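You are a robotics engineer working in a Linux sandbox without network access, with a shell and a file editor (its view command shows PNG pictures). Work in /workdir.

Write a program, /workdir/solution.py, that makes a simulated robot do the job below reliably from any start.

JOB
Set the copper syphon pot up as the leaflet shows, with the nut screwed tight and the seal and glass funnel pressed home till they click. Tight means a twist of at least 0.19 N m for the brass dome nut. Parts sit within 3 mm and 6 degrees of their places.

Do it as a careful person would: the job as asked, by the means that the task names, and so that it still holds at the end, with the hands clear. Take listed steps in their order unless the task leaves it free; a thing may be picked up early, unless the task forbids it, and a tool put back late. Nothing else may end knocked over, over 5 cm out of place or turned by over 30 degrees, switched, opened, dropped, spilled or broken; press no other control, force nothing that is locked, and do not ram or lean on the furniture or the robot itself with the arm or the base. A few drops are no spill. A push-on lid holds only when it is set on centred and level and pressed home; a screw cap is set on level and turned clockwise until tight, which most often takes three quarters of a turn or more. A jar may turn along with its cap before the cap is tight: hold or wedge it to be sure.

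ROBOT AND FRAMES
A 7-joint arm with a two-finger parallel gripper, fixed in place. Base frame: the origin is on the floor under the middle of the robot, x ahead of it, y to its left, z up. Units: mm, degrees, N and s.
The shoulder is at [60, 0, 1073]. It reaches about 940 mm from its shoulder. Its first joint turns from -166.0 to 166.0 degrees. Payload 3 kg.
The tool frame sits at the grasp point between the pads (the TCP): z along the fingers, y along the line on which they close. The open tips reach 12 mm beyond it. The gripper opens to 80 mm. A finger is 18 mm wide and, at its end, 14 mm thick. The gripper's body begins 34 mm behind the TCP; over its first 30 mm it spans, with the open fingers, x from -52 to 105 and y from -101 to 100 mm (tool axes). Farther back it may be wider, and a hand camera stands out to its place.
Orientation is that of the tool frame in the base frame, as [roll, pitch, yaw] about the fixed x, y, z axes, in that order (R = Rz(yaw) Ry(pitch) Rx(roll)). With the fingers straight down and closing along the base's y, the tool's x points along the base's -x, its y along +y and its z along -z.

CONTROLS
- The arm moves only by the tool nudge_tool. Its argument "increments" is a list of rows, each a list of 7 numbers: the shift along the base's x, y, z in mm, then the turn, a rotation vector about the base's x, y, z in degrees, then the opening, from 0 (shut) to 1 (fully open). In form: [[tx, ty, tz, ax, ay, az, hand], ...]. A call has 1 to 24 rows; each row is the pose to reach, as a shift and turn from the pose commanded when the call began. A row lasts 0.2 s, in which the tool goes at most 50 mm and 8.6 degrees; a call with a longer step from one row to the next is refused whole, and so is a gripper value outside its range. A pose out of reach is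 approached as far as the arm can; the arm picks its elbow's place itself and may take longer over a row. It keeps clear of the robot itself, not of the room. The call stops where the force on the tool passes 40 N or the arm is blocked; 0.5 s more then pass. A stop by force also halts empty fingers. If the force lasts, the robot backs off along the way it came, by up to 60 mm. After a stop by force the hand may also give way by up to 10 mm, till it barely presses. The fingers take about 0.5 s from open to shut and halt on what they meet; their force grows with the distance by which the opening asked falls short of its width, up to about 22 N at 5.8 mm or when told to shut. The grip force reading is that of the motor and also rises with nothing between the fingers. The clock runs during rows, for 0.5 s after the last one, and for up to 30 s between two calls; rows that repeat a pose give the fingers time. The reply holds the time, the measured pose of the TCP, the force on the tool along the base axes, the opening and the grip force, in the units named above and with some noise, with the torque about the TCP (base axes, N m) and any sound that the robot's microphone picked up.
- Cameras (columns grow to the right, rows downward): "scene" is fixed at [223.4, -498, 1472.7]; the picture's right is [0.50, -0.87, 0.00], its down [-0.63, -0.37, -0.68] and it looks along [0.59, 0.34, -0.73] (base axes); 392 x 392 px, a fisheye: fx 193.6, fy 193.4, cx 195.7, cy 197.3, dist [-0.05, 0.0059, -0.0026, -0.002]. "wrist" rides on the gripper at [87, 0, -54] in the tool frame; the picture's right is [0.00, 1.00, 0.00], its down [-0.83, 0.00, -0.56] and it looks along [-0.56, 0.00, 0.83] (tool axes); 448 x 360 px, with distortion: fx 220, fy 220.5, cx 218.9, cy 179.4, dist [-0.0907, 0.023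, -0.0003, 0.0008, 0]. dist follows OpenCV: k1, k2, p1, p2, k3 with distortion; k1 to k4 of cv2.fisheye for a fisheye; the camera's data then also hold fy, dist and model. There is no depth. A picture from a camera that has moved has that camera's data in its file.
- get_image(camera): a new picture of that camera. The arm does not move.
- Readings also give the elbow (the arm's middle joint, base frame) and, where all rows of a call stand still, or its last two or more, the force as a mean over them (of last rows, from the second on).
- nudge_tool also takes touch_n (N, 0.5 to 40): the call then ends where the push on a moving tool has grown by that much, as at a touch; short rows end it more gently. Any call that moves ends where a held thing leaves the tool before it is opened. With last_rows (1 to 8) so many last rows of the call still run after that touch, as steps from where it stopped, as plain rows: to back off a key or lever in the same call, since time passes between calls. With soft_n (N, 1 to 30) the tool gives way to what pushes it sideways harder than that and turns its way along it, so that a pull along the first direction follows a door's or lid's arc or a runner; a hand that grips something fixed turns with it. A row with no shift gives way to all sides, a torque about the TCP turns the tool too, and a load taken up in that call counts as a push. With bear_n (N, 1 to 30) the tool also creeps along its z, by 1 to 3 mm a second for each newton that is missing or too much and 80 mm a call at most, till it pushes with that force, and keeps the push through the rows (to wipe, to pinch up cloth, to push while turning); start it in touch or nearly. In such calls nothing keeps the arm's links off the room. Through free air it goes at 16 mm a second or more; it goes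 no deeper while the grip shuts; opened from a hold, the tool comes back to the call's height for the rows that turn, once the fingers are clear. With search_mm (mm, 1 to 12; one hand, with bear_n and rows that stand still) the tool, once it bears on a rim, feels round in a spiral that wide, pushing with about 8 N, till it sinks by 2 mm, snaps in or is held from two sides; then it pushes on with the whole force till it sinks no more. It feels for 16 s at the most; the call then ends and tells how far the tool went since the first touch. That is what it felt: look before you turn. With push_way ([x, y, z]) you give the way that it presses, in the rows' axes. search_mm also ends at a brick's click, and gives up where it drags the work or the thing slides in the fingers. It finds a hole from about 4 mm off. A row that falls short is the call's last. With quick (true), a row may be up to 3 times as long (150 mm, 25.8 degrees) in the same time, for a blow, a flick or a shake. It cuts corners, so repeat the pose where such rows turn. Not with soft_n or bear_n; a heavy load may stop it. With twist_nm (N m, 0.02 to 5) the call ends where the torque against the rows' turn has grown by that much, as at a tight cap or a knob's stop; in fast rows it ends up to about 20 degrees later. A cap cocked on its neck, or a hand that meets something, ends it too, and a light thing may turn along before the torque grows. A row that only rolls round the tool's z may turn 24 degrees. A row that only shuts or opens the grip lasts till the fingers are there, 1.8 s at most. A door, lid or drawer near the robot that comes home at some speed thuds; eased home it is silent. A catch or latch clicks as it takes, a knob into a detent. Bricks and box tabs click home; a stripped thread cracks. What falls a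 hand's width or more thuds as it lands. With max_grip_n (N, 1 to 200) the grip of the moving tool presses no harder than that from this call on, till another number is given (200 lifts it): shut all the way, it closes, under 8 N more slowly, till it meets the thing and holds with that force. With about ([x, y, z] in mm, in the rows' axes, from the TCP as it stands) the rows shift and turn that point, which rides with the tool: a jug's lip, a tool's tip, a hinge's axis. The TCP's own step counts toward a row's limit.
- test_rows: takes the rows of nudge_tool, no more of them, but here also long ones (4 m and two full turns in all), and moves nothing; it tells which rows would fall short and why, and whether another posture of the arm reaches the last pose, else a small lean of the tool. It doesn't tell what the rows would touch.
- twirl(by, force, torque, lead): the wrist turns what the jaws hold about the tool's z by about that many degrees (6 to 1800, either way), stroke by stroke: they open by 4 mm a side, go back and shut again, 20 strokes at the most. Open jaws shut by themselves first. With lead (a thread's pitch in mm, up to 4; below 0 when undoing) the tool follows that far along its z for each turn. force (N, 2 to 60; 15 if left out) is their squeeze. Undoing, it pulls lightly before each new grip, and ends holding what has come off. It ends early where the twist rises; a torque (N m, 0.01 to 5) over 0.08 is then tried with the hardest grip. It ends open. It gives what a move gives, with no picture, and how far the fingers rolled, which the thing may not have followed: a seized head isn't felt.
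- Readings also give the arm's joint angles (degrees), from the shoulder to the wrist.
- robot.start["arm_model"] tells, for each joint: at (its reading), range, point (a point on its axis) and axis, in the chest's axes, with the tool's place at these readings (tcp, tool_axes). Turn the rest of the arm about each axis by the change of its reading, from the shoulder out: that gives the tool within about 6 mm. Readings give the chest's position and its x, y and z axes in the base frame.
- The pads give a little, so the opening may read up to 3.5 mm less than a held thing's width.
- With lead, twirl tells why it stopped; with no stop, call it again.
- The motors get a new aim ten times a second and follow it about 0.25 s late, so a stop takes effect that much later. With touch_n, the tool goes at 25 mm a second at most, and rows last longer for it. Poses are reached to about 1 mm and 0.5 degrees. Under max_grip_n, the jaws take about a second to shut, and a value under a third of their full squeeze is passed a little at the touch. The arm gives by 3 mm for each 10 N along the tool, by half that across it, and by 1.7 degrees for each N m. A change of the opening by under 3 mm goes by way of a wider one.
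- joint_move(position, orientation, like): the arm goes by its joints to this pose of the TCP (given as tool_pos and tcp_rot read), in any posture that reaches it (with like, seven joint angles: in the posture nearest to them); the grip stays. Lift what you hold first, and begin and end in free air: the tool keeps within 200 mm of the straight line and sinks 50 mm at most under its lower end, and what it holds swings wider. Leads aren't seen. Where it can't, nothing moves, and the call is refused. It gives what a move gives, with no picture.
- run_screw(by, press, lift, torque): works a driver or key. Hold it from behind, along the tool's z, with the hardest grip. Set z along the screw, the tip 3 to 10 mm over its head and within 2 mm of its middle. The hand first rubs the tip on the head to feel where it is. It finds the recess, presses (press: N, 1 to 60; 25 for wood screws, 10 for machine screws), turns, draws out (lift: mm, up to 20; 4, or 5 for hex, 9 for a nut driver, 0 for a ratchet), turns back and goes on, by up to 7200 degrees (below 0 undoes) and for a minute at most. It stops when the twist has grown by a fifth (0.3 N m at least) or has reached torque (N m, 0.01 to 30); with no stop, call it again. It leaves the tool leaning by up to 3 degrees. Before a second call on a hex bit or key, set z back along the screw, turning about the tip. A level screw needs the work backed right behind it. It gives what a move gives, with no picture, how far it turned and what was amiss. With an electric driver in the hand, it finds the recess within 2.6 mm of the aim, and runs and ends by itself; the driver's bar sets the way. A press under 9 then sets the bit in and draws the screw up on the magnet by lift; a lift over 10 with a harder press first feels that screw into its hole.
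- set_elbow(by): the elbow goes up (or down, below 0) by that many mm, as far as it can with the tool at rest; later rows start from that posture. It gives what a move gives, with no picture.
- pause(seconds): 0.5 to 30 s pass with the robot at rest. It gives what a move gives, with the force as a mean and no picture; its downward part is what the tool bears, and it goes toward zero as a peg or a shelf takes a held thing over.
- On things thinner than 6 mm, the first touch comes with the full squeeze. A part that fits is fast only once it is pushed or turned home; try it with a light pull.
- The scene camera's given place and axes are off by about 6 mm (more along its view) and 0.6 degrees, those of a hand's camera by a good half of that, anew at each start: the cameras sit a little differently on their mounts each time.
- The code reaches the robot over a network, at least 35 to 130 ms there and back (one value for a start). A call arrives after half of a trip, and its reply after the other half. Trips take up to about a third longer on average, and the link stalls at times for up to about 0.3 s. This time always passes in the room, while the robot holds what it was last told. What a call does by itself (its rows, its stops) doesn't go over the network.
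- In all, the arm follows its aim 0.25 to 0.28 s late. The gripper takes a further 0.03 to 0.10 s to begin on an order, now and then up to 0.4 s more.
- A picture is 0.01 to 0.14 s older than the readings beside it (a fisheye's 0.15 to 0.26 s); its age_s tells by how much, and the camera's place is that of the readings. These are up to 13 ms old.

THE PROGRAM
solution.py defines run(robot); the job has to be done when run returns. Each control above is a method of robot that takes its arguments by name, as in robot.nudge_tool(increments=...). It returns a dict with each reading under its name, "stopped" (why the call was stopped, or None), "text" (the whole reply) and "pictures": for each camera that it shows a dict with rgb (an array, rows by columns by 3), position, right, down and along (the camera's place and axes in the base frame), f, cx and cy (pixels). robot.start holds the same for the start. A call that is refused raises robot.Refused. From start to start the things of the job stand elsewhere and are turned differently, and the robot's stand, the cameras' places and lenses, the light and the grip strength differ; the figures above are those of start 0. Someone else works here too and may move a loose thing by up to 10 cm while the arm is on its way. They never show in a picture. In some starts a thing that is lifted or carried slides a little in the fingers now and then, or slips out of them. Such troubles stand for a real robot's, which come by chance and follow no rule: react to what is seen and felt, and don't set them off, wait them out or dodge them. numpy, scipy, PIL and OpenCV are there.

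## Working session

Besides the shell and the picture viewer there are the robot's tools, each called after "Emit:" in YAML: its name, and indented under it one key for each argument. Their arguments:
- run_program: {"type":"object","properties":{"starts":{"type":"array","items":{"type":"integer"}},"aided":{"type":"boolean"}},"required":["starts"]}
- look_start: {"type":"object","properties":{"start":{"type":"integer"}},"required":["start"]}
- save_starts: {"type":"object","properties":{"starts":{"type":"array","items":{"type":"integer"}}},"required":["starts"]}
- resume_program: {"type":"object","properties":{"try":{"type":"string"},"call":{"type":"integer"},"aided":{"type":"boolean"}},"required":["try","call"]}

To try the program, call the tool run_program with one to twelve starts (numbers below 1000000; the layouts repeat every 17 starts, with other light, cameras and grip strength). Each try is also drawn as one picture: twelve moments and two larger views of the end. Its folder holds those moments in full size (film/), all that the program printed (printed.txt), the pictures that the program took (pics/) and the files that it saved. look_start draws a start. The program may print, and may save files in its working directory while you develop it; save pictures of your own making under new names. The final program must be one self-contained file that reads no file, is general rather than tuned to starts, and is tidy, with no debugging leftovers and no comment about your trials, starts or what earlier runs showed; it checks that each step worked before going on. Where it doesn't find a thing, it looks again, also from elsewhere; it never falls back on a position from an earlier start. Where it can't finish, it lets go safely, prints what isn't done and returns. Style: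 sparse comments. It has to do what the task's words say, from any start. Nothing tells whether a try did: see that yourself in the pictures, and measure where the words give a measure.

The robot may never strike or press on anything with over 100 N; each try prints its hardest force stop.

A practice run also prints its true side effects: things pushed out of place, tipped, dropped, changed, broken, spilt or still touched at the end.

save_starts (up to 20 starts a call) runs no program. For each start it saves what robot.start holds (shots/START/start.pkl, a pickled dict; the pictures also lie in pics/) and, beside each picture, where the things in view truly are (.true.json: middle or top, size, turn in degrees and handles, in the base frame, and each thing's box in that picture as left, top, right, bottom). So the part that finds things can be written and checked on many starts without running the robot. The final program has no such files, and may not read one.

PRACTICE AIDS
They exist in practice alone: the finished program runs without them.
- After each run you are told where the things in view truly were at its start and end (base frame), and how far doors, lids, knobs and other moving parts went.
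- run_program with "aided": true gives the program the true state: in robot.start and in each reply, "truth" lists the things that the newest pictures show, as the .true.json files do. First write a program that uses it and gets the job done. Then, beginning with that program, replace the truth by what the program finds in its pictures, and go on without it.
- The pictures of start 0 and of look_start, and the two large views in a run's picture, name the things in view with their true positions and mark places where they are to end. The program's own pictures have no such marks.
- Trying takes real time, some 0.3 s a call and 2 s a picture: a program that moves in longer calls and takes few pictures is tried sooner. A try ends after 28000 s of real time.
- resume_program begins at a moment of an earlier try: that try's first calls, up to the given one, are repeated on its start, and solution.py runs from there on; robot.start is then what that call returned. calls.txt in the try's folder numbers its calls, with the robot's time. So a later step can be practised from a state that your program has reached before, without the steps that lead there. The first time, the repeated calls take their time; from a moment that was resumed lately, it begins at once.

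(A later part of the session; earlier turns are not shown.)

```bash
cd /workdir; ls; wc -l src/*.py; ls dev runs | head -100; nproc; free -g
```

```text
__pycache__
dev
pics
runs
shots
solution.py
src
start0
tmp
  248 src/10_geometry.py
   52 src/20_parts.py
  179 src/30_vision.py
   54 src/35_calibration.py
  109 src/40_body.py
  109 src/50_arm.py
  133 src/60_bench.py
  159 src/65_scout.py
  105 src/70_job.py
  306 src/80_run.py
 1454 total
dev:
ba.py
base.py
build.sh
calls.py
e1.py
e2.py
e3.py
e4.py
e5.py
e6.py
geo.py
kin.py
lay.py
load.py
log.py
p.sh
rect.py
shapes.py
show.py
slides.py
sum.py
t_col.py
t_plan.py
t_scan.py
t_stir.py
t_stock.py
tune.py
x1.py

runs:
002_start1
003_start0
004_start9
005_start0
006_start12
007_start15
008_start15
009_start0
010_start0
011_start0
012_start0
013_start0
014_start0
015_start0
016_start0
017_start0
018_start0
019_start0
020_start0
020_start1
020_start10
020_start11
020_start2
020_start3
020_start4
020_start5
020_start6
020_start7
020_start8
020_start9
021_start12
021_start13
021_start14
021_start15
021_start16
022_start0
022_start1
023_start2
023_start3
023_start4
023_start5
023_start6
023_start7
023_start8
023_start9
024_start5
024_start7
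024_start8
025_start8
026_start7
027_start17
027_start18
027_start20
027_start21
027_start26
027_start27
027_start28
027_start29
027_start30
027_start31
027_start32
027_start33
2
               total        used        free      shared  buff/cache   available
Mem:               3           0           3           0           0           3
Swap:              0           0           0
```

```bash
cd /workdir; cat src/80_run.py
```

```text
# ---------------------------------------------------------------- the job

TIGHT, PITCH = 0.19, 1.25  # the nut: N m, and mm a turn
PRESSED = ("seal", "funnel")
GENTLY = (2, 0.7)  # N and mm a row: a hard touch on the funnel would lever it out of its seal


class Job(Planner):
    def __init__(self, robot):
        super().__init__(robot)
        self.done, self.way_out = [], []
        self.grip = self.origin = self.lost_at = None

    def pick(self, step):
        arm, name = self.arm, step.name
        for _ in range(5):
            _, self.grip, stops = self.plan(step)
            if stops is None:
                raise Trouble("there is no room to take hold")
            arm.opening, before = self.grip.wide, self.places[name]
            self.travel(*stops)
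            if not self.check(name, [arm.look()]):
                self.seek(name)
            elif apart(before, self.places[name])[0] < 4:
                break
        else:
            raise Trouble("it does not stay in its place")
        grip = self.grip
        ready, grasp, *away = self.pick_stops(step, grip, facing(stops[1]))
        arm.settle(ready)
        self.way_out = [ready]
        if arm.feel(backed(grasp, 3), 4, 5):
            raise Trouble("the open hand met something")
        arm.settle(grasp)
        arm.grip(0)
        if abs(arm.width - grip.width + 0.7) > 3:
            raise Trouble("the fingers did not close on it")
        self.hold = self.expected_hold(step, grip, arm.tool)
        self.hold[1, 3] = self.expected_hold(step, grip, grasp)[1, 3]
        self.held, self.origin, arm.holding = name, self.places.pop(name), True
        view = arm.look()
        self.hold = inv(view.tool) @ self.fit_level(name, view.tool @ self.hold, [view], 0.7, 1)[0]
        self.way_out = []
        arm.go(*away, step=12)

    def measure_hold(self, view):
        """Follows a part that has slid or swung between the pads."""
        T = view.tool @ self.hold
        options = dict(R=turn(z=facing(view.tool)), pivot=apply(inv(self.hold), (0, 0, self.grip.back)))
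        share = self.fit(self.held, T, [view], (0.1, 0.1, 0.1), (0.1, 0.1, 0.1), reaches=(1.5, 1.5), **options)[1]
        for shift, turns in (((0.05, 0.15, 3), (0, 0, 0)), ((0.3, 0.3, 3), (0.7, 4, 1))):
            fits = [self.fit(self.held, raised(T, -slide), [view], shift, turns, reaches=(6, 4, 3, 2, 1.5), **options)
                    for slide in (0, 4, 8)]
            best, best_share = max(fits, key=lambda option: option[1])
            if best_share > max(1.13 * share + 0.02, 0.25):
                self.hold, share = inv(view.tool) @ best, best_share

    def carry_along(self, before):
        """The stand is loose on the table, and what is built on it goes along."""
        for name in self.done:
            self.places[name] = self.places["stand"] @ inv(before) @ self.places[name]

    def follow(self, name, view):
        """Measures a part of the pot anew, and tells how well it shows."""
        before = self.places[name]
        after, share = self.fit_level(name, before, [view], 1, 0.7, reaches=(5, 3, 2, 1.5))
        if share > SURE:
            self.places[name] = after
            if name == "stand":
                self.carry_along(before)
        return share

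    def line_up(self, step, spin):
        view = self.arm.look()
        self.measure_hold(view)
        if max(self.follow(name, view) for name in dict.fromkeys(("stand", step.onto))) < 0.2:
            raise Trouble("the stand is not where it was")
        return self.place_stops(step, self.hold, spin)[:-1]

    def shortfall(self, step):
        """How far the held part is above its seat."""
        return (self.arm.tool @ self.hold)[2, 3] - self.seat(step)[2, 3]

    def place(self, step):
        arm = self.arm
        stops = self.plan_place(step, self.grip, self.hold)[1]
        if stops is None:
            raise Trouble("there is no room to set it in")
        spin = heading((inv(self.seat(step)) @ stops[-2] @ self.hold)[:3, 0])
        self.travel(*stops)
        *above, home = self.line_up(step, spin)
        self.way_out = above[::-1]
        mouth = min(step.rise, step.entry + 7)
        if len(above) > 1 or step.rise - mouth > 15:
            arm.settle(above[0], 0.8)
            if arm.feel(above[-1], 4, 5) or arm.feel(raised(home, mouth), 3, 5):
                raise Trouble("it met something on the way in")
            home = self.line_up(step, spin)[-1]
        arm.settle(raised(home, mouth))
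        arm.feel(raised(home, -8), *(GENTLY if step.onto == "funnel" else (3, 2)))
        {"nut": self.screw, "seal": self.press, "funnel": self.press}.get(step.name, self.rest)(step)
        self.release(step)

    def reach_depth(self, step, depth):
        arm = self.arm
        if self.shortfall(step) > depth - 1:
            self.measure_hold(arm.look())
        if step.onto == "funnel":
            above = raised(arm.tool, 3)
            for shift in ((-1.5, 0, 0), (1.5, 0, 0), (0, 1.5, 0), (0, -1.5, 0), (-3, 0, 0), (3, 0, 0)):
                if self.shortfall(step) > depth:
                    arm.go(raised(arm.tool, 3), step=2)
                    arm.settle(shifted(above, turn(z=facing(above)) @ shift))
                    arm.feel(raised(arm.tool, -self.shortfall(step) - 5), *GENTLY)
        else:
            if self.shortfall(step) > depth - 0.7:
                arm.bear(3)
            if self.shortfall(step) > depth:
                arm.bear(6, search_mm=3)
        if self.shortfall(step) > depth:
            raise Trouble("it does not go in")

    def rest(self, step):
        self.reach_depth(step, 2)
        if step.onto == "funnel":
            self.click_home()
        if step.name == "globe":  # It has some play in the fork, and belongs over the flame.
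            miss = (self.places["burner"] - self.arm.tool @ self.hold)[:3, 3] * [1, 1, 0]
            self.arm.nudge([shifted(self.arm.tool, miss * min(0.5, 1.2 / norm(miss)))] * 2)

    def press(self, step):
        self.reach_depth(step, 9)
        self.click_home(step.name)

    def click_home(self, *more):
        """Presses till the seal and the funnel have clicked, giving way to what holds the part askew."""
        arm, wanted = self.arm, len({*PRESSED} & {*self.done, *more})
        for force in (5, 5, 5, 7, 7, 7, 10, 10, 13):
            if arm.clicks >= wanted:
                return
            arm.bear(force)
            if arm.clicks < wanted:
                twist = np.array(arm.reply["moment"]) * [1, 1, 0]
                foot = (arm.tool @ self.hold)[:3, 3] + UP * {"seal": 11, "funnel": 98}.get(self.held, 0)
                move = np.r_[np.clip(arm.force[:2] / 3, -0.5, 0.5), 0, np.clip(8 * twist, -0.8, 0.8)]
                arm.nudge([raised(moved(arm.tool, move, foot), force / 4)] * 2)
        if arm.clicks < wanted:
            raise Trouble("it does not click home")

    def screw(self, step):
        arm = self.arm
        self.reach_depth(step, 8.7)
        arm.bear(5)
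        arm.roll(-120, 8, bear_n=6)
        arm.ease()
        self.set_free(pose((*arm.tool[:2, 3], self.seat(step)[2, 3])))
        self.tighten()

    def tighten(self):
        arm, seated = self.arm, apply(self.places["nut"], self.grip.point)
        for _ in range(4):
            arm.call("twirl", by=1000, force=20, torque=0.22, lead=PITCH)
            arm.opening = self.grip.wide
            if arm.stopped:
                break
            arm.settle(pose((*seated[:2], max(arm.tool[2, 3], seated[2] + 2)), arm.tool[:3, :3]))
        if not any(self.stroke(seated, twist) for twist in np.linspace(TIGHT + 0.05, TIGHT, 12)):
            raise Failure("the nut does not get tight")
        for _ in range(3):
            if self.stroke(seated, 1.7 * TIGHT):
                break

    def stroke(self, seated, twist):
        """Turns the nut on with the hardest grip; tells whether it withstood this twist."""
        arm = self.arm
        arm.grip(self.grip.wide)
        start = pose(seated, aim(facing(arm.tool) + arm.joints[6] + 10))
        arm.go(start)
        arm.settle(start)
        arm.grip(0)
        if abs(arm.width - self.grip.width) > 3.5:
            raise Trouble("it is not on the post")
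        arm.roll(-72, 24, twist_nm=twist)
        return "torque" in arm.stopped

    def set_free(self, place):
        self.places[self.held], self.held, self.way_out, self.arm.holding = place, None, [], False

    def let_go(self, place):
        arm = self.arm
        arm.ease()
        if self.held:
            self.set_free(place)
        arm.grip(min(80, self.grip.width + 8))
        arm.go(backed(arm.tool, 55), step=15)

    def sits(self, step, views):
        resting = self.seat(step) @ step.droop
        place = self.settle_on(step.name, [resting], views, 1.5)
        good = place is not None and apart(place, resting)[0] < 3 and apart(place, resting)[1] < 6
        self.places[step.name] = place @ inv(step.droop) if good else self.seat(step)
        return good

    def release(self, step):
        self.let_go(self.seat(step))
        view = self.arm.look()
        self.follow("stand", view)
        if step.name == "nut":
            level = self.places["stand"] @ pose((*POST, 190))
            self.places["fork arm"] = self.fit("fork arm", level, [view], (0.3, 0.3, 0), (0, 0, 2), pivot=np.zeros(3))[0]
        if not self.sits(step, [view]) and step.name not in ("nut", *PRESSED):
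            self.lost_at = self.seat(step)
            raise Trouble("it does not sit in its place")

    def put_back(self, step):
        arm, home = self.arm, self.origin @ inv(self.hold)
        lifted = raised(home, step.lift)
        self.travel(*[backed(lifted, 70)] * self.grip.level, lifted, home, backed(home, 55))
        arm.go(lifted, step=12)
        arm.settle(lifted)
        arm.feel(raised(home, -8), 3)
        self.let_go(self.origin)

    def back_out(self):
        arm, way = self.arm, self.way_out
        if self.held and not arm.holding:
            self.lost_at = arm.tool @ self.hold
            self.set_free(self.origin)
        if self.grip and not self.held:
            arm.grip(max(arm.opening, self.grip.wide))
        self.way_out = []
        if way:
            arm.go(*way, step=12)

    def regroup(self, step, afresh):
        """Gets clear and looks again; tells whether the part turns out to be in its place."""
        name = step.name
        self.back_out()
        if self.held and afresh:
            self.put_back(step)
        if self.held:
            before = self.places["stand"]
            self.seek("stand")
            self.carry_along(before)
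            return False
        guesses, seat = [], self.seat(step)
        if self.lost_at is not None and norm((self.lost_at - seat)[:2, 3]) < 30:
            guesses = [seat @ step.droop, raised(seat, 7)]
        elif self.lost_at is not None:
            guesses = [shifted(self.origin, (self.lost_at - self.origin)[:3, 3] * [1, 1, 0])]
        views, self.lost_at = self.seek(name, *guesses), None
        if apart(self.places[name], seat)[0] > 12:
            return False
        if name == "nut":
            self.places[name] = seat
            *stops, _ = self.pick_stops(step, self.grip, heading(seat[:2, 3]))
            self.travel(*stops)
            self.arm.go(raised(stops[1], 5), step=12)
            self.tighten()
            self.release(step)
            return True
        if name in PRESSED:
            return self.arm.clicks > PRESSED.index(name)
        return self.places[name][2, 3] < seat[2, 3] + 5 and self.sits(step, views)

    def do(self, step):
        for attempt in range(6):
            try:
                if not (attempt and self.regroup(step, afresh=attempt == 3)):
                    if not self.held:
                        self.pick(step)
                    self.place(step)
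                self.done.append(step.name)
                return
            except (Trouble, Slipped) as trouble:
                print(f"{step.name}: {trouble}")
        raise Failure(f"the {step.name} would not go in its place")

    def withdraw(self):
        """Leaves nothing in the hand, and the hand clear of the work."""
        arm = self.arm
        self.back_out()
        if self.held:
            self.put_back(STEPS[len(self.done)])
        for T in self.bench.perches(arm.tool, arm.joints, self.load()):
            way = self.bench.route(arm.tool, arm.joints, [T], self.load())
            if way:
                return arm.go(*way)


def run(robot):
    job = Job(robot)
    try:
        job.survey()
        for step in STEPS:
            job.do(step)
        print("The syphon pot is set up.")
    except Failure as failure:
        print(f"Stopped: {failure}. Not done: {', '.join(step.name for step in STEPS[len(job.done):])}.")
    for _ in range(3):
        try:
            return job.withdraw()
        except Failure as failure:
            print(f"Withdrawing: {failure}")
```

```bash
cd /workdir; cat src/10_geometry.py src/20_parts.py src/30_vision.py
```

```text
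"""Assembles the copper syphon pot in the order of its leaflet.

Parts are found by matching the edges of their shapes to hand-camera pictures.
Poses are 4 x 4 matrices in the base frame; units are mm, degrees and N.
"""
import itertools

import cv2
import numpy as np
from scipy.optimize import least_squares
from scipy.spatial.transform import Rotation

UP = np.array([0.0, 0.0, 1.0])


# ---------------------------------------------------------------- geometry

def norm(v):
    return np.linalg.norm(v, axis=-1)


def unit(v):
    v = np.asarray(v, float)
    return v / np.maximum(norm(v), 1e-9)[..., None]


def turn(x=0.0, y=0.0, z=0.0):
    return Rotation.from_rotvec([x, y, z], degrees=True).as_matrix()


def rotvec(R):
    return Rotation.from_matrix(R).as_rotvec(degrees=True)


def pose(p=(0, 0, 0), R=None):
    T = np.eye(4)
    T[:3, 3] = p
    if R is not None:
        T[:3, :3] = R
    return T


def inv(T):
    return pose(-T[:3, :3].T @ T[:3, 3], T[:3, :3].T)


def apply(T, points):
    return np.asarray(points, float) @ T[:3, :3].T + T[:3, 3]


def shifted(T, d):
    return pose(T[:3, 3] + d, T[:3, :3])


def raised(T, height):
    return shifted(T, UP * height)


def blend(A, B, s):
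    R = turn(*(s * rotvec(B[:3, :3] @ A[:3, :3].T))) @ A[:3, :3]
    return pose(A[:3, 3] + s * (B[:3, 3] - A[:3, 3]), R)


def apart(A, B):
    return norm(A[:3, 3] - B[:3, 3]), norm(rotvec(A[:3, :3] @ B[:3, :3].T))


def heading(v):
    return np.degrees(np.arctan2(v[1], v[0]))


def wrap(angle, period=360.0):
    return (angle + period / 2) % period - period / 2


def tilt(T):
    return np.degrees(np.arccos(np.clip(T[2, 2], -1, 1)))


def arc(x, y, r, start, end, n):
    a = np.radians(np.linspace(start, end, n))
    return list(zip(x + r * np.cos(a), y + r * np.sin(a)))


def rounded(x, y, r):
    corners = ((x - r, y - r), (r - x, y - r), (r - x, r - y), (x - r, r - y))
    return [p for k, c in enumerate(corners) for p in arc(*c, r, 90 * k, 90 * k + 90, 6)]


def square(x, y, half):
    return [(x - half, y - half), (x + half, y - half), (x + half, y + half), (x - half, y + half)]


def subdivide(lengths, step):
    """Evenly spaced samples on several stretches: the stretch of each and the fraction along it."""
    count = np.maximum(1, np.round(np.asarray(lengths) / step).astype(int))
    index = np.repeat(np.arange(len(count)), count)
    return index, (np.arange(len(index)) - (np.cumsum(count) - count)[index] + 0.5) / count[index]


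class Outline:
    """Closed plane loops, with the material on their left, and their signed distance."""
    RES = 4

    def __init__(self, loops):
        loops = [np.array(loop, float) for loop in loops]
        self.a = np.vstack(loops)
        self.d = np.vstack([np.roll(loop, -1, 0) - loop for loop in loops])
        self.n = unit(self.d[:, ::-1] * [1, -1])
        self.n_before = np.vstack([unit((loop - np.roll(loop, 1, 0))[:, ::-1] * [1, -1]) for loop in loops])
        self.crease = (self.n * self.n_before).sum(1) < 0.8
        self.lo, self.hi = self.a.min(0) - 12, self.a.max(0) + 12
        solid = np.zeros((np.ceil((self.hi - self.lo) * self.RES).astype(int) + 2)[::-1], np.uint8)
        cv2.fillPoly(solid, [np.round((loop - self.lo) * self.RES * 16).astype(np.int32) for loop in loops], 1, shift=4)
        outside, inside = (cv2.distanceTransform(m, cv2.DIST_L2, 5) for m in (1 - solid, solid))
        self.table = (outside - np.maximum(inside - 1, 0)) / self.RES

    def distance(self, a, b):
        ca, cb = np.clip(a, self.lo[0], self.hi[0]), np.clip(b, self.lo[1], self.hi[1])
        d = self.table[((cb - self.lo[1]) * self.RES + 0.5).astype(int), ((ca - self.lo[0]) * self.RES + 0.5).astype(int)]
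        return d + 0.8 * np.hypot(a - ca, b - cb)


class Lathe:
    """A solid of revolution about an upright axis, from its (radius, height) section."""

    def __init__(self, section, at=(0, 0), glass=False):
        self.at, self.glass = np.array([*at, 0.0]), glass
        self.outline = Outline([section])
        mirrored = [(-r, z) for r, z in section[-2:0:-1]] if section[0][0] == 0 else []
        self.section = Outline([list(section) + mirrored])
        r, z = self.outline.a.T
        self.box = self.at + [[-r.max(), -r.max(), z.min()], [r.max(), r.max(), z.max()]]

    def distance(self, P):
        return self.section.distance(np.hypot(P[:, 0] - self.at[0], P[:, 1] - self.at[1]), P[:, 2])

    def place(self, rz, angle):
        return self.at + np.c_[rz[:, 0] * np.cos(angle), rz[:, 0] * np.sin(angle), rz[:, 1]]

    def skin(self, step):
        o = self.outline
        k, s = subdivide(norm(o.d), step)
        rz = np.vstack([o.a[k] + s[:, None] * o.d[k], o.a])
        k, s = subdivide(2 * np.pi * rz[:, 0], step)
        return self.place(rz[k], 2 * np.pi * s)

    def edges(self, eye, step):
        o, e = self.outline, eye - self.at
        reach, bearing = np.hypot(e[0], e[1]) + 1e-6, np.arctan2(e[1], e[0])
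        k, s = subdivide(2 * np.pi * o.a[:, 0], step)
        angle = 2 * np.pi * s
        sight = np.c_[reach * np.cos(angle - bearing), np.full(len(k), e[2])] - o.a[k]
        front, before = (sight * o.n[k]).sum(1) > 0, (sight * o.n_before[k]).sum(1) > 0
        keep = ((front != before) | (o.crease[k] & front)) & (o.a[k, 0] > 0)
        angle = angle[keep]
        points = [self.place(o.a[k[keep]], angle)]
        tangents = [np.c_[-np.sin(angle), np.cos(angle), 0 * angle]]
        k, s = subdivide(norm(o.d), step)
        rz = o.a[k] + s[:, None] * o.d[k]
        cosine = (rz[:, 0] - o.n[k, 1] * (e[2] - rz[:, 1]) / (o.n[k, 0] + 1e-9)) / reach
        keep = (abs(cosine) < 1) & (o.n[k, 0] > 0)
        for side in (1, -1):
            angle = bearing + side * np.arccos(cosine[keep])
            points.append(self.place(rz[keep], angle))
            tangents.append(self.place(unit(o.d[k[keep]]), angle) - self.at)
        return np.vstack(points), np.vstack(tangents)


class Prism:
    """Plane loops drawn out from one height to another."""
    glass = False

    def __init__(self, loops, low, high, axes=(0, 1, 2)):
        self.outline, self.low, self.high = Outline(loops), low, high
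        self.frame = np.eye(3)[list(axes)]
        self.box = np.c_[[self.outline.a.min(0), self.outline.a.max(0)], [low, high]] @ self.frame

    def distance(self, P):
        a, b, c = (P @ self.frame.T).T
        flat, high = self.outline.distance(a, b), np.maximum(self.low - c, c - self.high)
        return np.hypot(np.maximum(flat, 0), np.maximum(high, 0)) + np.minimum(np.maximum(flat, high), 0)

    def skin(self, step):
        o = self.outline
        k, s = subdivide(norm(o.d), step)
        rim = np.vstack([o.a[k] + s[:, None] * o.d[k], o.a])
        grid = np.mgrid[o.lo[0]:o.hi[0]:step, o.lo[1]:o.hi[1]:step].reshape(2, -1).T
        face = grid[o.distance(*grid.T) < 0]
        levels = np.linspace(self.low, self.high, int((self.high - self.low) / step) + 2)
        layers = [(rim, z) for z in levels] + [(face, self.low), (face, self.high)]
        return np.vstack([np.c_[p, np.full(len(p), z)] for p, z in layers]) @ self.frame

    def edges(self, eye, step):
        o, e = self.outline, self.frame @ eye
        k, s = subdivide(norm(o.d), step)
        rim, along = o.a[k] + s[:, None] * o.d[k], np.c_[unit(o.d[k]), 0 * s]
        facing = ((e[:2] - rim) * o.n[k]).sum(1) > 0
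        points, tangents = [], []
        for z, open_face in ((self.low, e[2] < self.low), (self.high, e[2] > self.high)):
            keep = facing | open_face
            points.append(np.c_[rim[keep], np.full(keep.sum(), z)])
            tangents.append(along[keep])
        front, before = ((e[:2] - o.a) * o.n).sum(1) > 0, ((e[:2] - o.a) * o.n_before).sum(1) > 0
        corners = o.a[(front != before) | (o.crease & front)]
        k, s = subdivide(np.full(len(corners), self.high - self.low), step)
        points.append(np.c_[corners[k], self.low + s * (self.high - self.low)])
        tangents.append(np.tile(UP, (len(k), 1)))
        return np.vstack(points) @ self.frame, np.vstack(tangents) @ self.frame


class Shape:
    """A rigid body made of lathes and prisms, with its origin at the middle of its foot."""

    def __init__(self, *solids):
        self.solids = solids
        corners = np.vstack([s.box for s in solids])
        self.lo, self.hi = corners.min(0), corners.max(0)
        self.middle, self.radius = (self.lo + self.hi) / 2, norm(self.hi - self.lo) / 2
        self.round = all(isinstance(s, Lathe) for s in solids)
        skin = np.vstack([s.skin(7) for s in solids])
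        self.skin = skin[self.distance(skin) > -1]

    def distance(self, P, opaque=False):
        d = np.full(len(P), 1e3)
        for solid in self.solids:
            if not (opaque and solid.glass):
                d = np.minimum(d, solid.distance(P))
        return d

    def hides(self, P, eye, margin):
        """Which points are behind this body, as seen from the eye."""
        way, far = unit(eye - P), norm(eye - P)
        slabs = (np.array([self.lo - 2, self.hi + 2])[:, None] - P) / (way + 1e-9)
        t, end = np.maximum(slabs.min(0).max(1), 1.0), np.minimum(slabs.max(0).min(1), far)
        hidden, live = np.zeros(len(P), bool), np.flatnonzero(t < end)
        while len(live):
            d = self.distance(P[live] + t[live, None] * way[live], opaque=True)
            hidden[live[d < margin]] = True
            t[live] += np.maximum(d, 1.5)
            live = live[(d >= margin) & (t[live] < end[live])]
        return hidden

    def edges(self, eye, step):
        P, D = (np.vstack(part) for part in zip(*(s.edges(eye, step) for s in self.solids)))
        keep = ~self.hides(P, eye, -0.3)
        return P[keep], D[keep]


# ---------------------------------------------------------------- the parts

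TABLE_HEIGHT = 750.0
POST, HEARTH, TUBE = (-58, 0), (18, 0), (68, 36)
PLINTH, BOARD_TOP = 18.0, 20.0
FORK_OUTLINE = (arc(0, 0, 13.8, 40, 320, 15) + arc(76, 0, 32.8, 195.8, 318, 12) + [(93, -21)]
                + arc(76, 0, 23.8, -62, -298, 20) + [(93, 21)] + arc(76, 0, 32.8, 42, 164.2, 12))
PADDLE = [(-4.5, 84), (4.5, 84), (11, 104), (11, 132), (8, 138.5), (3, 140), (-3, 140), (-8, 138.5), (-11, 132), (-11, 104)]
POST_SOLID = Lathe([(0, 18), (15.5, 18), (15.5, 21), (10, 26), (8.2, 44), (11.6, 75), (12.4, 105), (12, 134), (8.1, 168),
                    (8.1, 187), (12.8, 187), (12.8, 190), (0, 190)], POST)
CRADLE_SOLID = Lathe([(8, 20), (13.5, 20), (13.5, 120), (8, 120)], (-40, 20))

SHAPES = {
    "stand": Shape(
        Prism([rounded(87.5, 57.3, 23), arc(*HEARTH, 29.6, 360, 10, 36)], 4, PLINTH),
        Lathe([(0, 4), (31, 4), (31, 13), (0, 13)], HEARTH),
        POST_SOLID,
        Prism([square(*POST, 6)], 190, 198.5),
        Lathe([(0, 198), (3.9, 198), (3.9, 208), (2.9, 209.2), (0, 209.2)], POST),
        Lathe([(7, 18), (9.3, 18), (9.3, 60), (7, 60)], TUBE)),
    "board": Shape(Prism([rounded(115, 56, 8)], 0, BOARD_TOP), CRADLE_SOLID),
    "burner": Shape(Lathe([(0, 0), (26.8, 0), (28, 1.2), (28, 24), (24.4, 24), (24.4, 29), (23.4, 31.4), (18.2, 33.8),
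                           (13.2, 34.6), (13.2, 38.2), (8.6, 38.2), (7.5, 36.5), (7.5, 18), (0, 18)])),
    "wick holder": Shape(Lathe([(0, 0), (6.5, 0), (6.5, 14), (11, 14), (11, 24.1), (5.4, 24.1), (5.4, 33.7), (3.7, 33.7),
                                (3.7, 38.5), (0, 38.5)])),
    "snuffer": Shape(Lathe([(0, 0), (9.9, 0), (9.9, 18), (8.8, 20.2), (6.7, 22), (3, 22.8), (0, 23)])),
    "windscreen": Shape(Lathe([(25.4, 0), (28.1, 0), (28.1, 54), (25.4, 54)])),
    "fork arm": Shape(Prism([FORK_OUTLINE, square(0, 0, 6.5)[::-1]], 0, 8.9)),
    "nut": Shape(Lathe([(0, 0), (10.7, 0), (13, 2.4), (13, 14.5), (12.1, 16.9), (9.3, 20.2), (4.6, 21.9), (0, 22)])),
    "globe": Shape(
        Lathe([(0, 0)] + arc(0, 39, 39.8, -75, 62, 14) + [(18.3, 93), (0, 93)], glass=True),
        Lathe([(16.8, 93.5), (22.2, 93.5), (22.2, 100.5), (27.8, 100.5), (27.8, 112), (16.8, 112)])),
    "seal": Shape(Lathe([(7.6, 0), (13.7, 0), (16, 11), (20.7, 11), (20.7, 20.1), (9.6, 20.1), (7.6, 17.8)])),
    "funnel": Shape(
        Lathe([(0, 0), (6.7, 0), (6.7, 98), (0, 98)], glass=True),
        Lathe([(0, 98), (12.8, 98), (12.8, 107), (0, 107)]),
        Lathe([(7, 107), (12, 107), (22, 110), (30, 116), (34, 124), (35.9, 135), (35.9, 209.3), (34, 209.3), (33.6, 134),
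               (32, 125), (27.5, 118.5), (21, 113), (7, 109)], glass=True),
        Lathe(np.add(rounded(1.3, 1.65, 0.9), (35, 209.3)))),
    "filter": Shape(Lathe([(0, 0), (3, 0), (3, 16.5), (18.7, 16.5), (18.7, 19), (2.4, 21), (2.4, 81.3), (6.7, 81.3), (6.7, 93),
                           (5.2, 95), (0, 95)])),
    "lid": Shape(Lathe([(0, 0), (31, 0), (31, 7.3), (37.4, 7.3), (37.4, 9.8), (25.2, 13.1), (10, 15), (4.8, 16), (4.8, 17.6),
                        (8.3, 17.6), (8.3, 27.3), (0, 27.3)])),
    "stirrer": Shape(Lathe([(0, 0), (5, 0), (5, 85), (0, 85)]), Prism([PADDLE], -2, 2, axes=(0, 2, 1))),
}
ON_BOARD = {"wick holder": (-14, -34, 6), "globe": (60, -12, 12), "funnel": (-40, 20, 22), "filter": (-92, -28, 5),
            "stirrer": (14, 36, 3)}
ON_TABLE = ["windscreen", "burner", "lid", "fork arm", "seal", "nut", "snuffer"]
COPPER = (0.53, -0.56)  # logarithms of red and of blue over green
TINTS = {"burner": COPPER, "lid": COPPER, "fork arm": COPPER, "windscreen": (0.3, -0.3), "seal": (0.85, -0.25),
         "nut": (0.29, -0.8), "snuffer": (0.11, -0.11)}

# ---------------------------------------------------------------- vision

FINGER = [(0, 12), (0, -6), (6, -8), (12, -20), (0, -26), (0, -36), (26, -36), (26, -23), (14, -4), (14, 12)]


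def sample(image, uv):
    flat = uv.reshape(-1, 2).astype(np.float32)
    rows = -(-len(flat) // 4096)
    grid = np.zeros((rows * 4096, 2), np.float32) if rows > 1 else np.zeros((max(1, len(flat)), 2), np.float32)
    grid[:len(flat)] = flat
    values = cv2.remap(image, grid.reshape(max(rows, 1), -1, 2), None, cv2.INTER_LINEAR)
    return values.reshape(len(grid), -1)[:len(flat)].reshape(*uv.shape[:-1], -1 if len(flat) else 3)


class View:
    """One hand-camera picture with its edge fields and the pose it was taken from."""

    def __init__(self, picture, tool, width, mount):
        self.rgb, self.tool, self.width = np.asarray(picture["rgb"]), tool, width
        self.focal = np.array([picture["f"], picture.get("fy", picture["f"])])
        self.centre = np.array([picture["cx"], picture["cy"]])
        self.dist = np.array(picture["dist"], float)
        self.image = cv2.GaussianBlur(self.rgb.astype(np.float32), (0, 0), 0.6)
        gx, gy = (cv2.Scharr(self.image, -1, *d, scale=1 / 32) for d in ((1, 0), (0, 1)))
        tensor = 0
        for weights in ((0.58, 0.58, 0.58), (1.4, -1.4, 0), (0.6, 0.6, -1.2)):
            x, y = gx @ np.float32(weights), gy @ np.float32(weights)
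            tensor = tensor + np.dstack([x * x - y * y, 2 * x * y, x * x + y * y])
        self.floor = (2.5 + 0.045 * cv2.GaussianBlur(self.image.mean(2), (0, 0), 6)) ** 2
        self.tensor = tensor / self.floor[..., None]
        self.remount(mount)

    def remount(self, mount):
        self.camera = self.tool @ mount
        self.eye = self.camera[:3, 3]
        self.free = np.ones(self.rgb.shape[:2], np.uint8)
        for side, k in itertools.product((1, -1), ((0, 1, 2, 8, 9), (2, 3, 7, 8), (3, 4, 5, 6, 7))):
            corners = [(x, side * (self.width / 2 + FINGER[i][0]), FINGER[i][1]) for i in k for x in (-10, 10)]
            cv2.fillConvexPoly(self.free, cv2.convexHull(self.project(apply(self.tool, corners)).round().astype(np.int32)), 0)
        self.free[int(self.project(apply(self.tool, [(20, -50, -36)]))[0, 1]):] = 0
        self.free = cv2.erode(self.free, np.ones((5, 5), np.uint8), borderValue=0)
        field = self.tensor[..., :2] / (self.tensor[..., 2:] + 1)
        self.field = np.dstack([field, np.ones_like(self.floor)]) * self.free[..., None]

    def project(self, points):
        c = (points - self.eye) @ self.camera[:3, :3]
        depth = np.maximum(c[..., 2], 1e-3)
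        x, y = np.clip(c[..., 0] / depth, -3, 3), np.clip(c[..., 1] / depth, -3, 3)
        k1, k2, p1, p2 = self.dist[:4]
        r2 = x * x + y * y
        gain = 1 + r2 * (k1 + r2 * k2)
        u = x * gain + 2 * p1 * x * y + p2 * (r2 + 2 * x * x)
        v = y * gain + 2 * p2 * x * y + p1 * (r2 + 2 * y * y)
        return np.stack([u, v], -1) * self.focal + self.centre

    def rays(self, uv):
        """Unit rays in the camera's own axes."""
        K = np.array([[self.focal[0], 0, self.centre[0]], [0, self.focal[1], self.centre[1]], [0, 0, 1]])
        flat = cv2.undistortPointsIter(np.array(uv, float).reshape(-1, 1, 2), K, self.dist, None, None, (3, 30, 1e-9))
        return unit(np.c_[flat[:, 0], np.ones(len(flat))])

    def sees(self, points):
        return sample(self.field, self.project(points))[..., 2] > 0.99

    def outline(self, shape, T, others=(), spacing=2.5):
        """The body's unhidden edge points, with their normals in the picture."""
        step = max(0.8, spacing * norm(apply(T, shape.middle) - self.eye) / self.focal[0])
        P, D = shape.edges(apply(inv(T), self.eye), step)
        P, D = apply(T, P), D @ T[:3, :3].T
        for other, place in others:
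            back = inv(place)
            keep = ~other.hides(apply(back, P), apply(back, self.eye), 0.3)
            P, D = P[keep], D[keep]
        return self.with_normals(P, D)

    def with_normals(self, P, D):
        along = self.project(P + 0.1 * D) - self.project(P)
        keep = norm(along) > 0.025 * self.focal[0] / norm(P - self.eye)
        return P[keep], unit(along[keep])[:, ::-1] * [1, -1]

    def nearest_edges(self, P, normals, reach):
        """For each point, the offset in pixels to the picture's edge along its normal, and a weight."""
        steps = np.arange(-reach - 0.5, reach + 0.6, 0.5)
        t = sample(self.tensor, self.project(P)[:, None] + steps[:, None] * normals[:, None])
        x, y = normals.T[:, :, None]
        aligned = t[..., 0] * (x * x - y * y) + t[..., 1] * 2 * x * y
        power = np.sqrt(np.maximum(aligned + t[..., 2], 0) / 2)
        before, here, after = power[:, :-2], power[:, 1:-1], power[:, 2:]
        merit = (np.maximum(aligned, 0) / (t[..., 2] + 1))[:, 1:-1] * ((here >= before) & (here > after))
        best = (merit * (1 + here) ** 0.3 * np.exp(-(steps[1:-1] / reach) ** 2)).argmax(1)
        at = np.arange(len(P)), best
        fine = 0.25 * (after[at] - before[at]) / np.maximum(2 * here[at] - before[at] - after[at], 1e-6)
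        return steps[1:-1][best] + np.clip(fine, -0.25, 0.25), merit[at]


def freedom(shift, turns, R=np.eye(3)):
    """Columns are the moves (shift, turn) that a fit may make, each as large as its likely error."""
    spread = np.array([*shift, *turns], float)
    return (np.kron(np.eye(2), R) * spread)[:, spread > 0]


def moved(T, move, pivot):
    R = turn(*move[3:])
    return pose(pivot + move[:3] + R @ (T[:3, 3] - pivot), R @ T[:3, :3])


def slopes(view, P, normals, pivot):
    """How far each edge point moves along its normal for each mm and degree of the body's motion."""
    uv = view.project(P)
    g = np.stack([((view.project(P + 0.05 * e) - uv) * normals).sum(1) / 0.05 for e in np.eye(3)], 1)
    return np.c_[g, np.radians(np.cross(P - pivot, g))]


def refine(shape, T, views, moves, others=(), pivot=None, reaches=(3, 2.5, 2, 1.5, 1.5)):
    """Fits a pose to the edges; returns it with the share of the edges that match."""
    prior, pivot = T, shape.middle if pivot is None else pivot
    for reach in reaches:
        centre, J, r, w, unseen = apply(T, pivot), [], [], [], 0
        for view in views:
            P, normals = view.outline(shape, T, others)
            keep = view.sees(P)
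            unseen += (~keep).sum() / len(views)
            if keep.sum() > 4:
                offset, weight = view.nearest_edges(P[keep], normals[keep], reach)
                J.append(slopes(view, P[keep], normals[keep], centre) @ moves)
                r.append(offset)
                w.append(weight)
        if not J:
            return T, 0.0
        J, r, w = np.vstack(J), np.concatenate(r), np.concatenate(w)
        gone = np.linalg.pinv(moves) @ np.r_[centre - apply(prior, pivot), rotvec(T[:3, :3] @ prior[:3, :3].T)]
        x = np.zeros(len(gone))
        for scale in (reach, reach / 2, reach / 3, reach / 3):
            weight = 0.5 * w / (1 + ((r - J @ x) / scale) ** 2)
            x = np.linalg.solve((J.T * weight) @ J + np.eye(len(x)), (J.T * weight) @ r - gone)
        T = moved(T, moves @ x, centre)
    return T, (np.minimum(1, 2 * w) * np.exp(-(r - J @ x) ** 2)).sum() / (len(r) + 0.2 * unseen + 5)


def scan(shape, views, centre, reach, step, yaws, vacant, count):
    """The poses on a level grid at which the shape's edges agree best with the pictures."""
    block = np.r_[np.mgrid[-5:6, -5:6].reshape(2, -1), np.zeros((1, 121))].T * step
    n = max(0, int(np.ceil(reach / step / 11 - 0.5)))
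    cells = centre + np.r_[np.mgrid[-n:n + 1, -n:n + 1].reshape(2, -1), np.zeros((1, (2 * n + 1) ** 2))].T * 11 * step
    cells = cells[norm(cells - centre) < reach + 7 * step]
    sums, counts = np.zeros((2, len(cells), len(yaws), len(block)))
    turns, outlines = [turn(z=yaw) for yaw in yaws], {}
    for view in views:
        far = norm(centre - view.eye)
        field = cv2.GaussianBlur(view.field, (0, 0), 0.3 + 0.35 * step * view.focal[0] / far)
        for i in np.flatnonzero(view.sees(cells[:, None] + block).any(1)):
            for k, turned in enumerate(turns):
                eye = (view.eye - cells[i]) @ turned - shape.middle
                key = (*np.round(5 * unit(eye)), round(2 * np.log(norm(eye))))
                if key not in outlines:
                    P, D = shape.edges(shape.middle + unit(key[:3]) * np.exp(key[3] / 2), shape.radius / 12)
                    some = np.linspace(0, len(P) - 1, min(len(P), 90)).astype(int)
                    outlines[key] = P[some], D[some]
                P, D = outlines[key]
                P, normals = view.with_normals(cells[i] + P @ turned.T, D @ turned.T)
                f, (x, y) = sample(field, view.project(P + block[:, None])), normals.T
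                sums[i, k] += (f[..., 0] @ (x * x - y * y) + f[..., 1] @ (2 * x * y)) / max(len(P), 1)
                counts[i, k] += f[..., 2].sum(1) / max(len(P), 1)
    merit = sums / (counts + 0.25 * len(views))
    spots, spins, merit = (cells[:, None] + block).reshape(-1, 3), merit.argmax(1).ravel(), merit.max(1).ravel()
    merit[(norm(spots - centre) > reach + step) | ~vacant(spots)] = 0
    found = []
    while len(found) < count and merit.max() > 0:
        best = merit.argmax()
        found.append(pose(spots[best], turns[spins[best]]))
        merit[norm(spots - spots[best]) < 2.5 * step] = 0
    return found


def tint(shape, T, views):
    points = apply(T, shape.middle + (shape.skin - shape.middle) * (0.7 if shape.round else 1))
    colours = np.vstack([sample(view.image, view.project(points))[view.sees(points)] for view in views]) + 4
    return np.median(np.log(colours[:, [0, 2]] / colours[:, [1]]), 0) if len(colours) else np.zeros(2)
```

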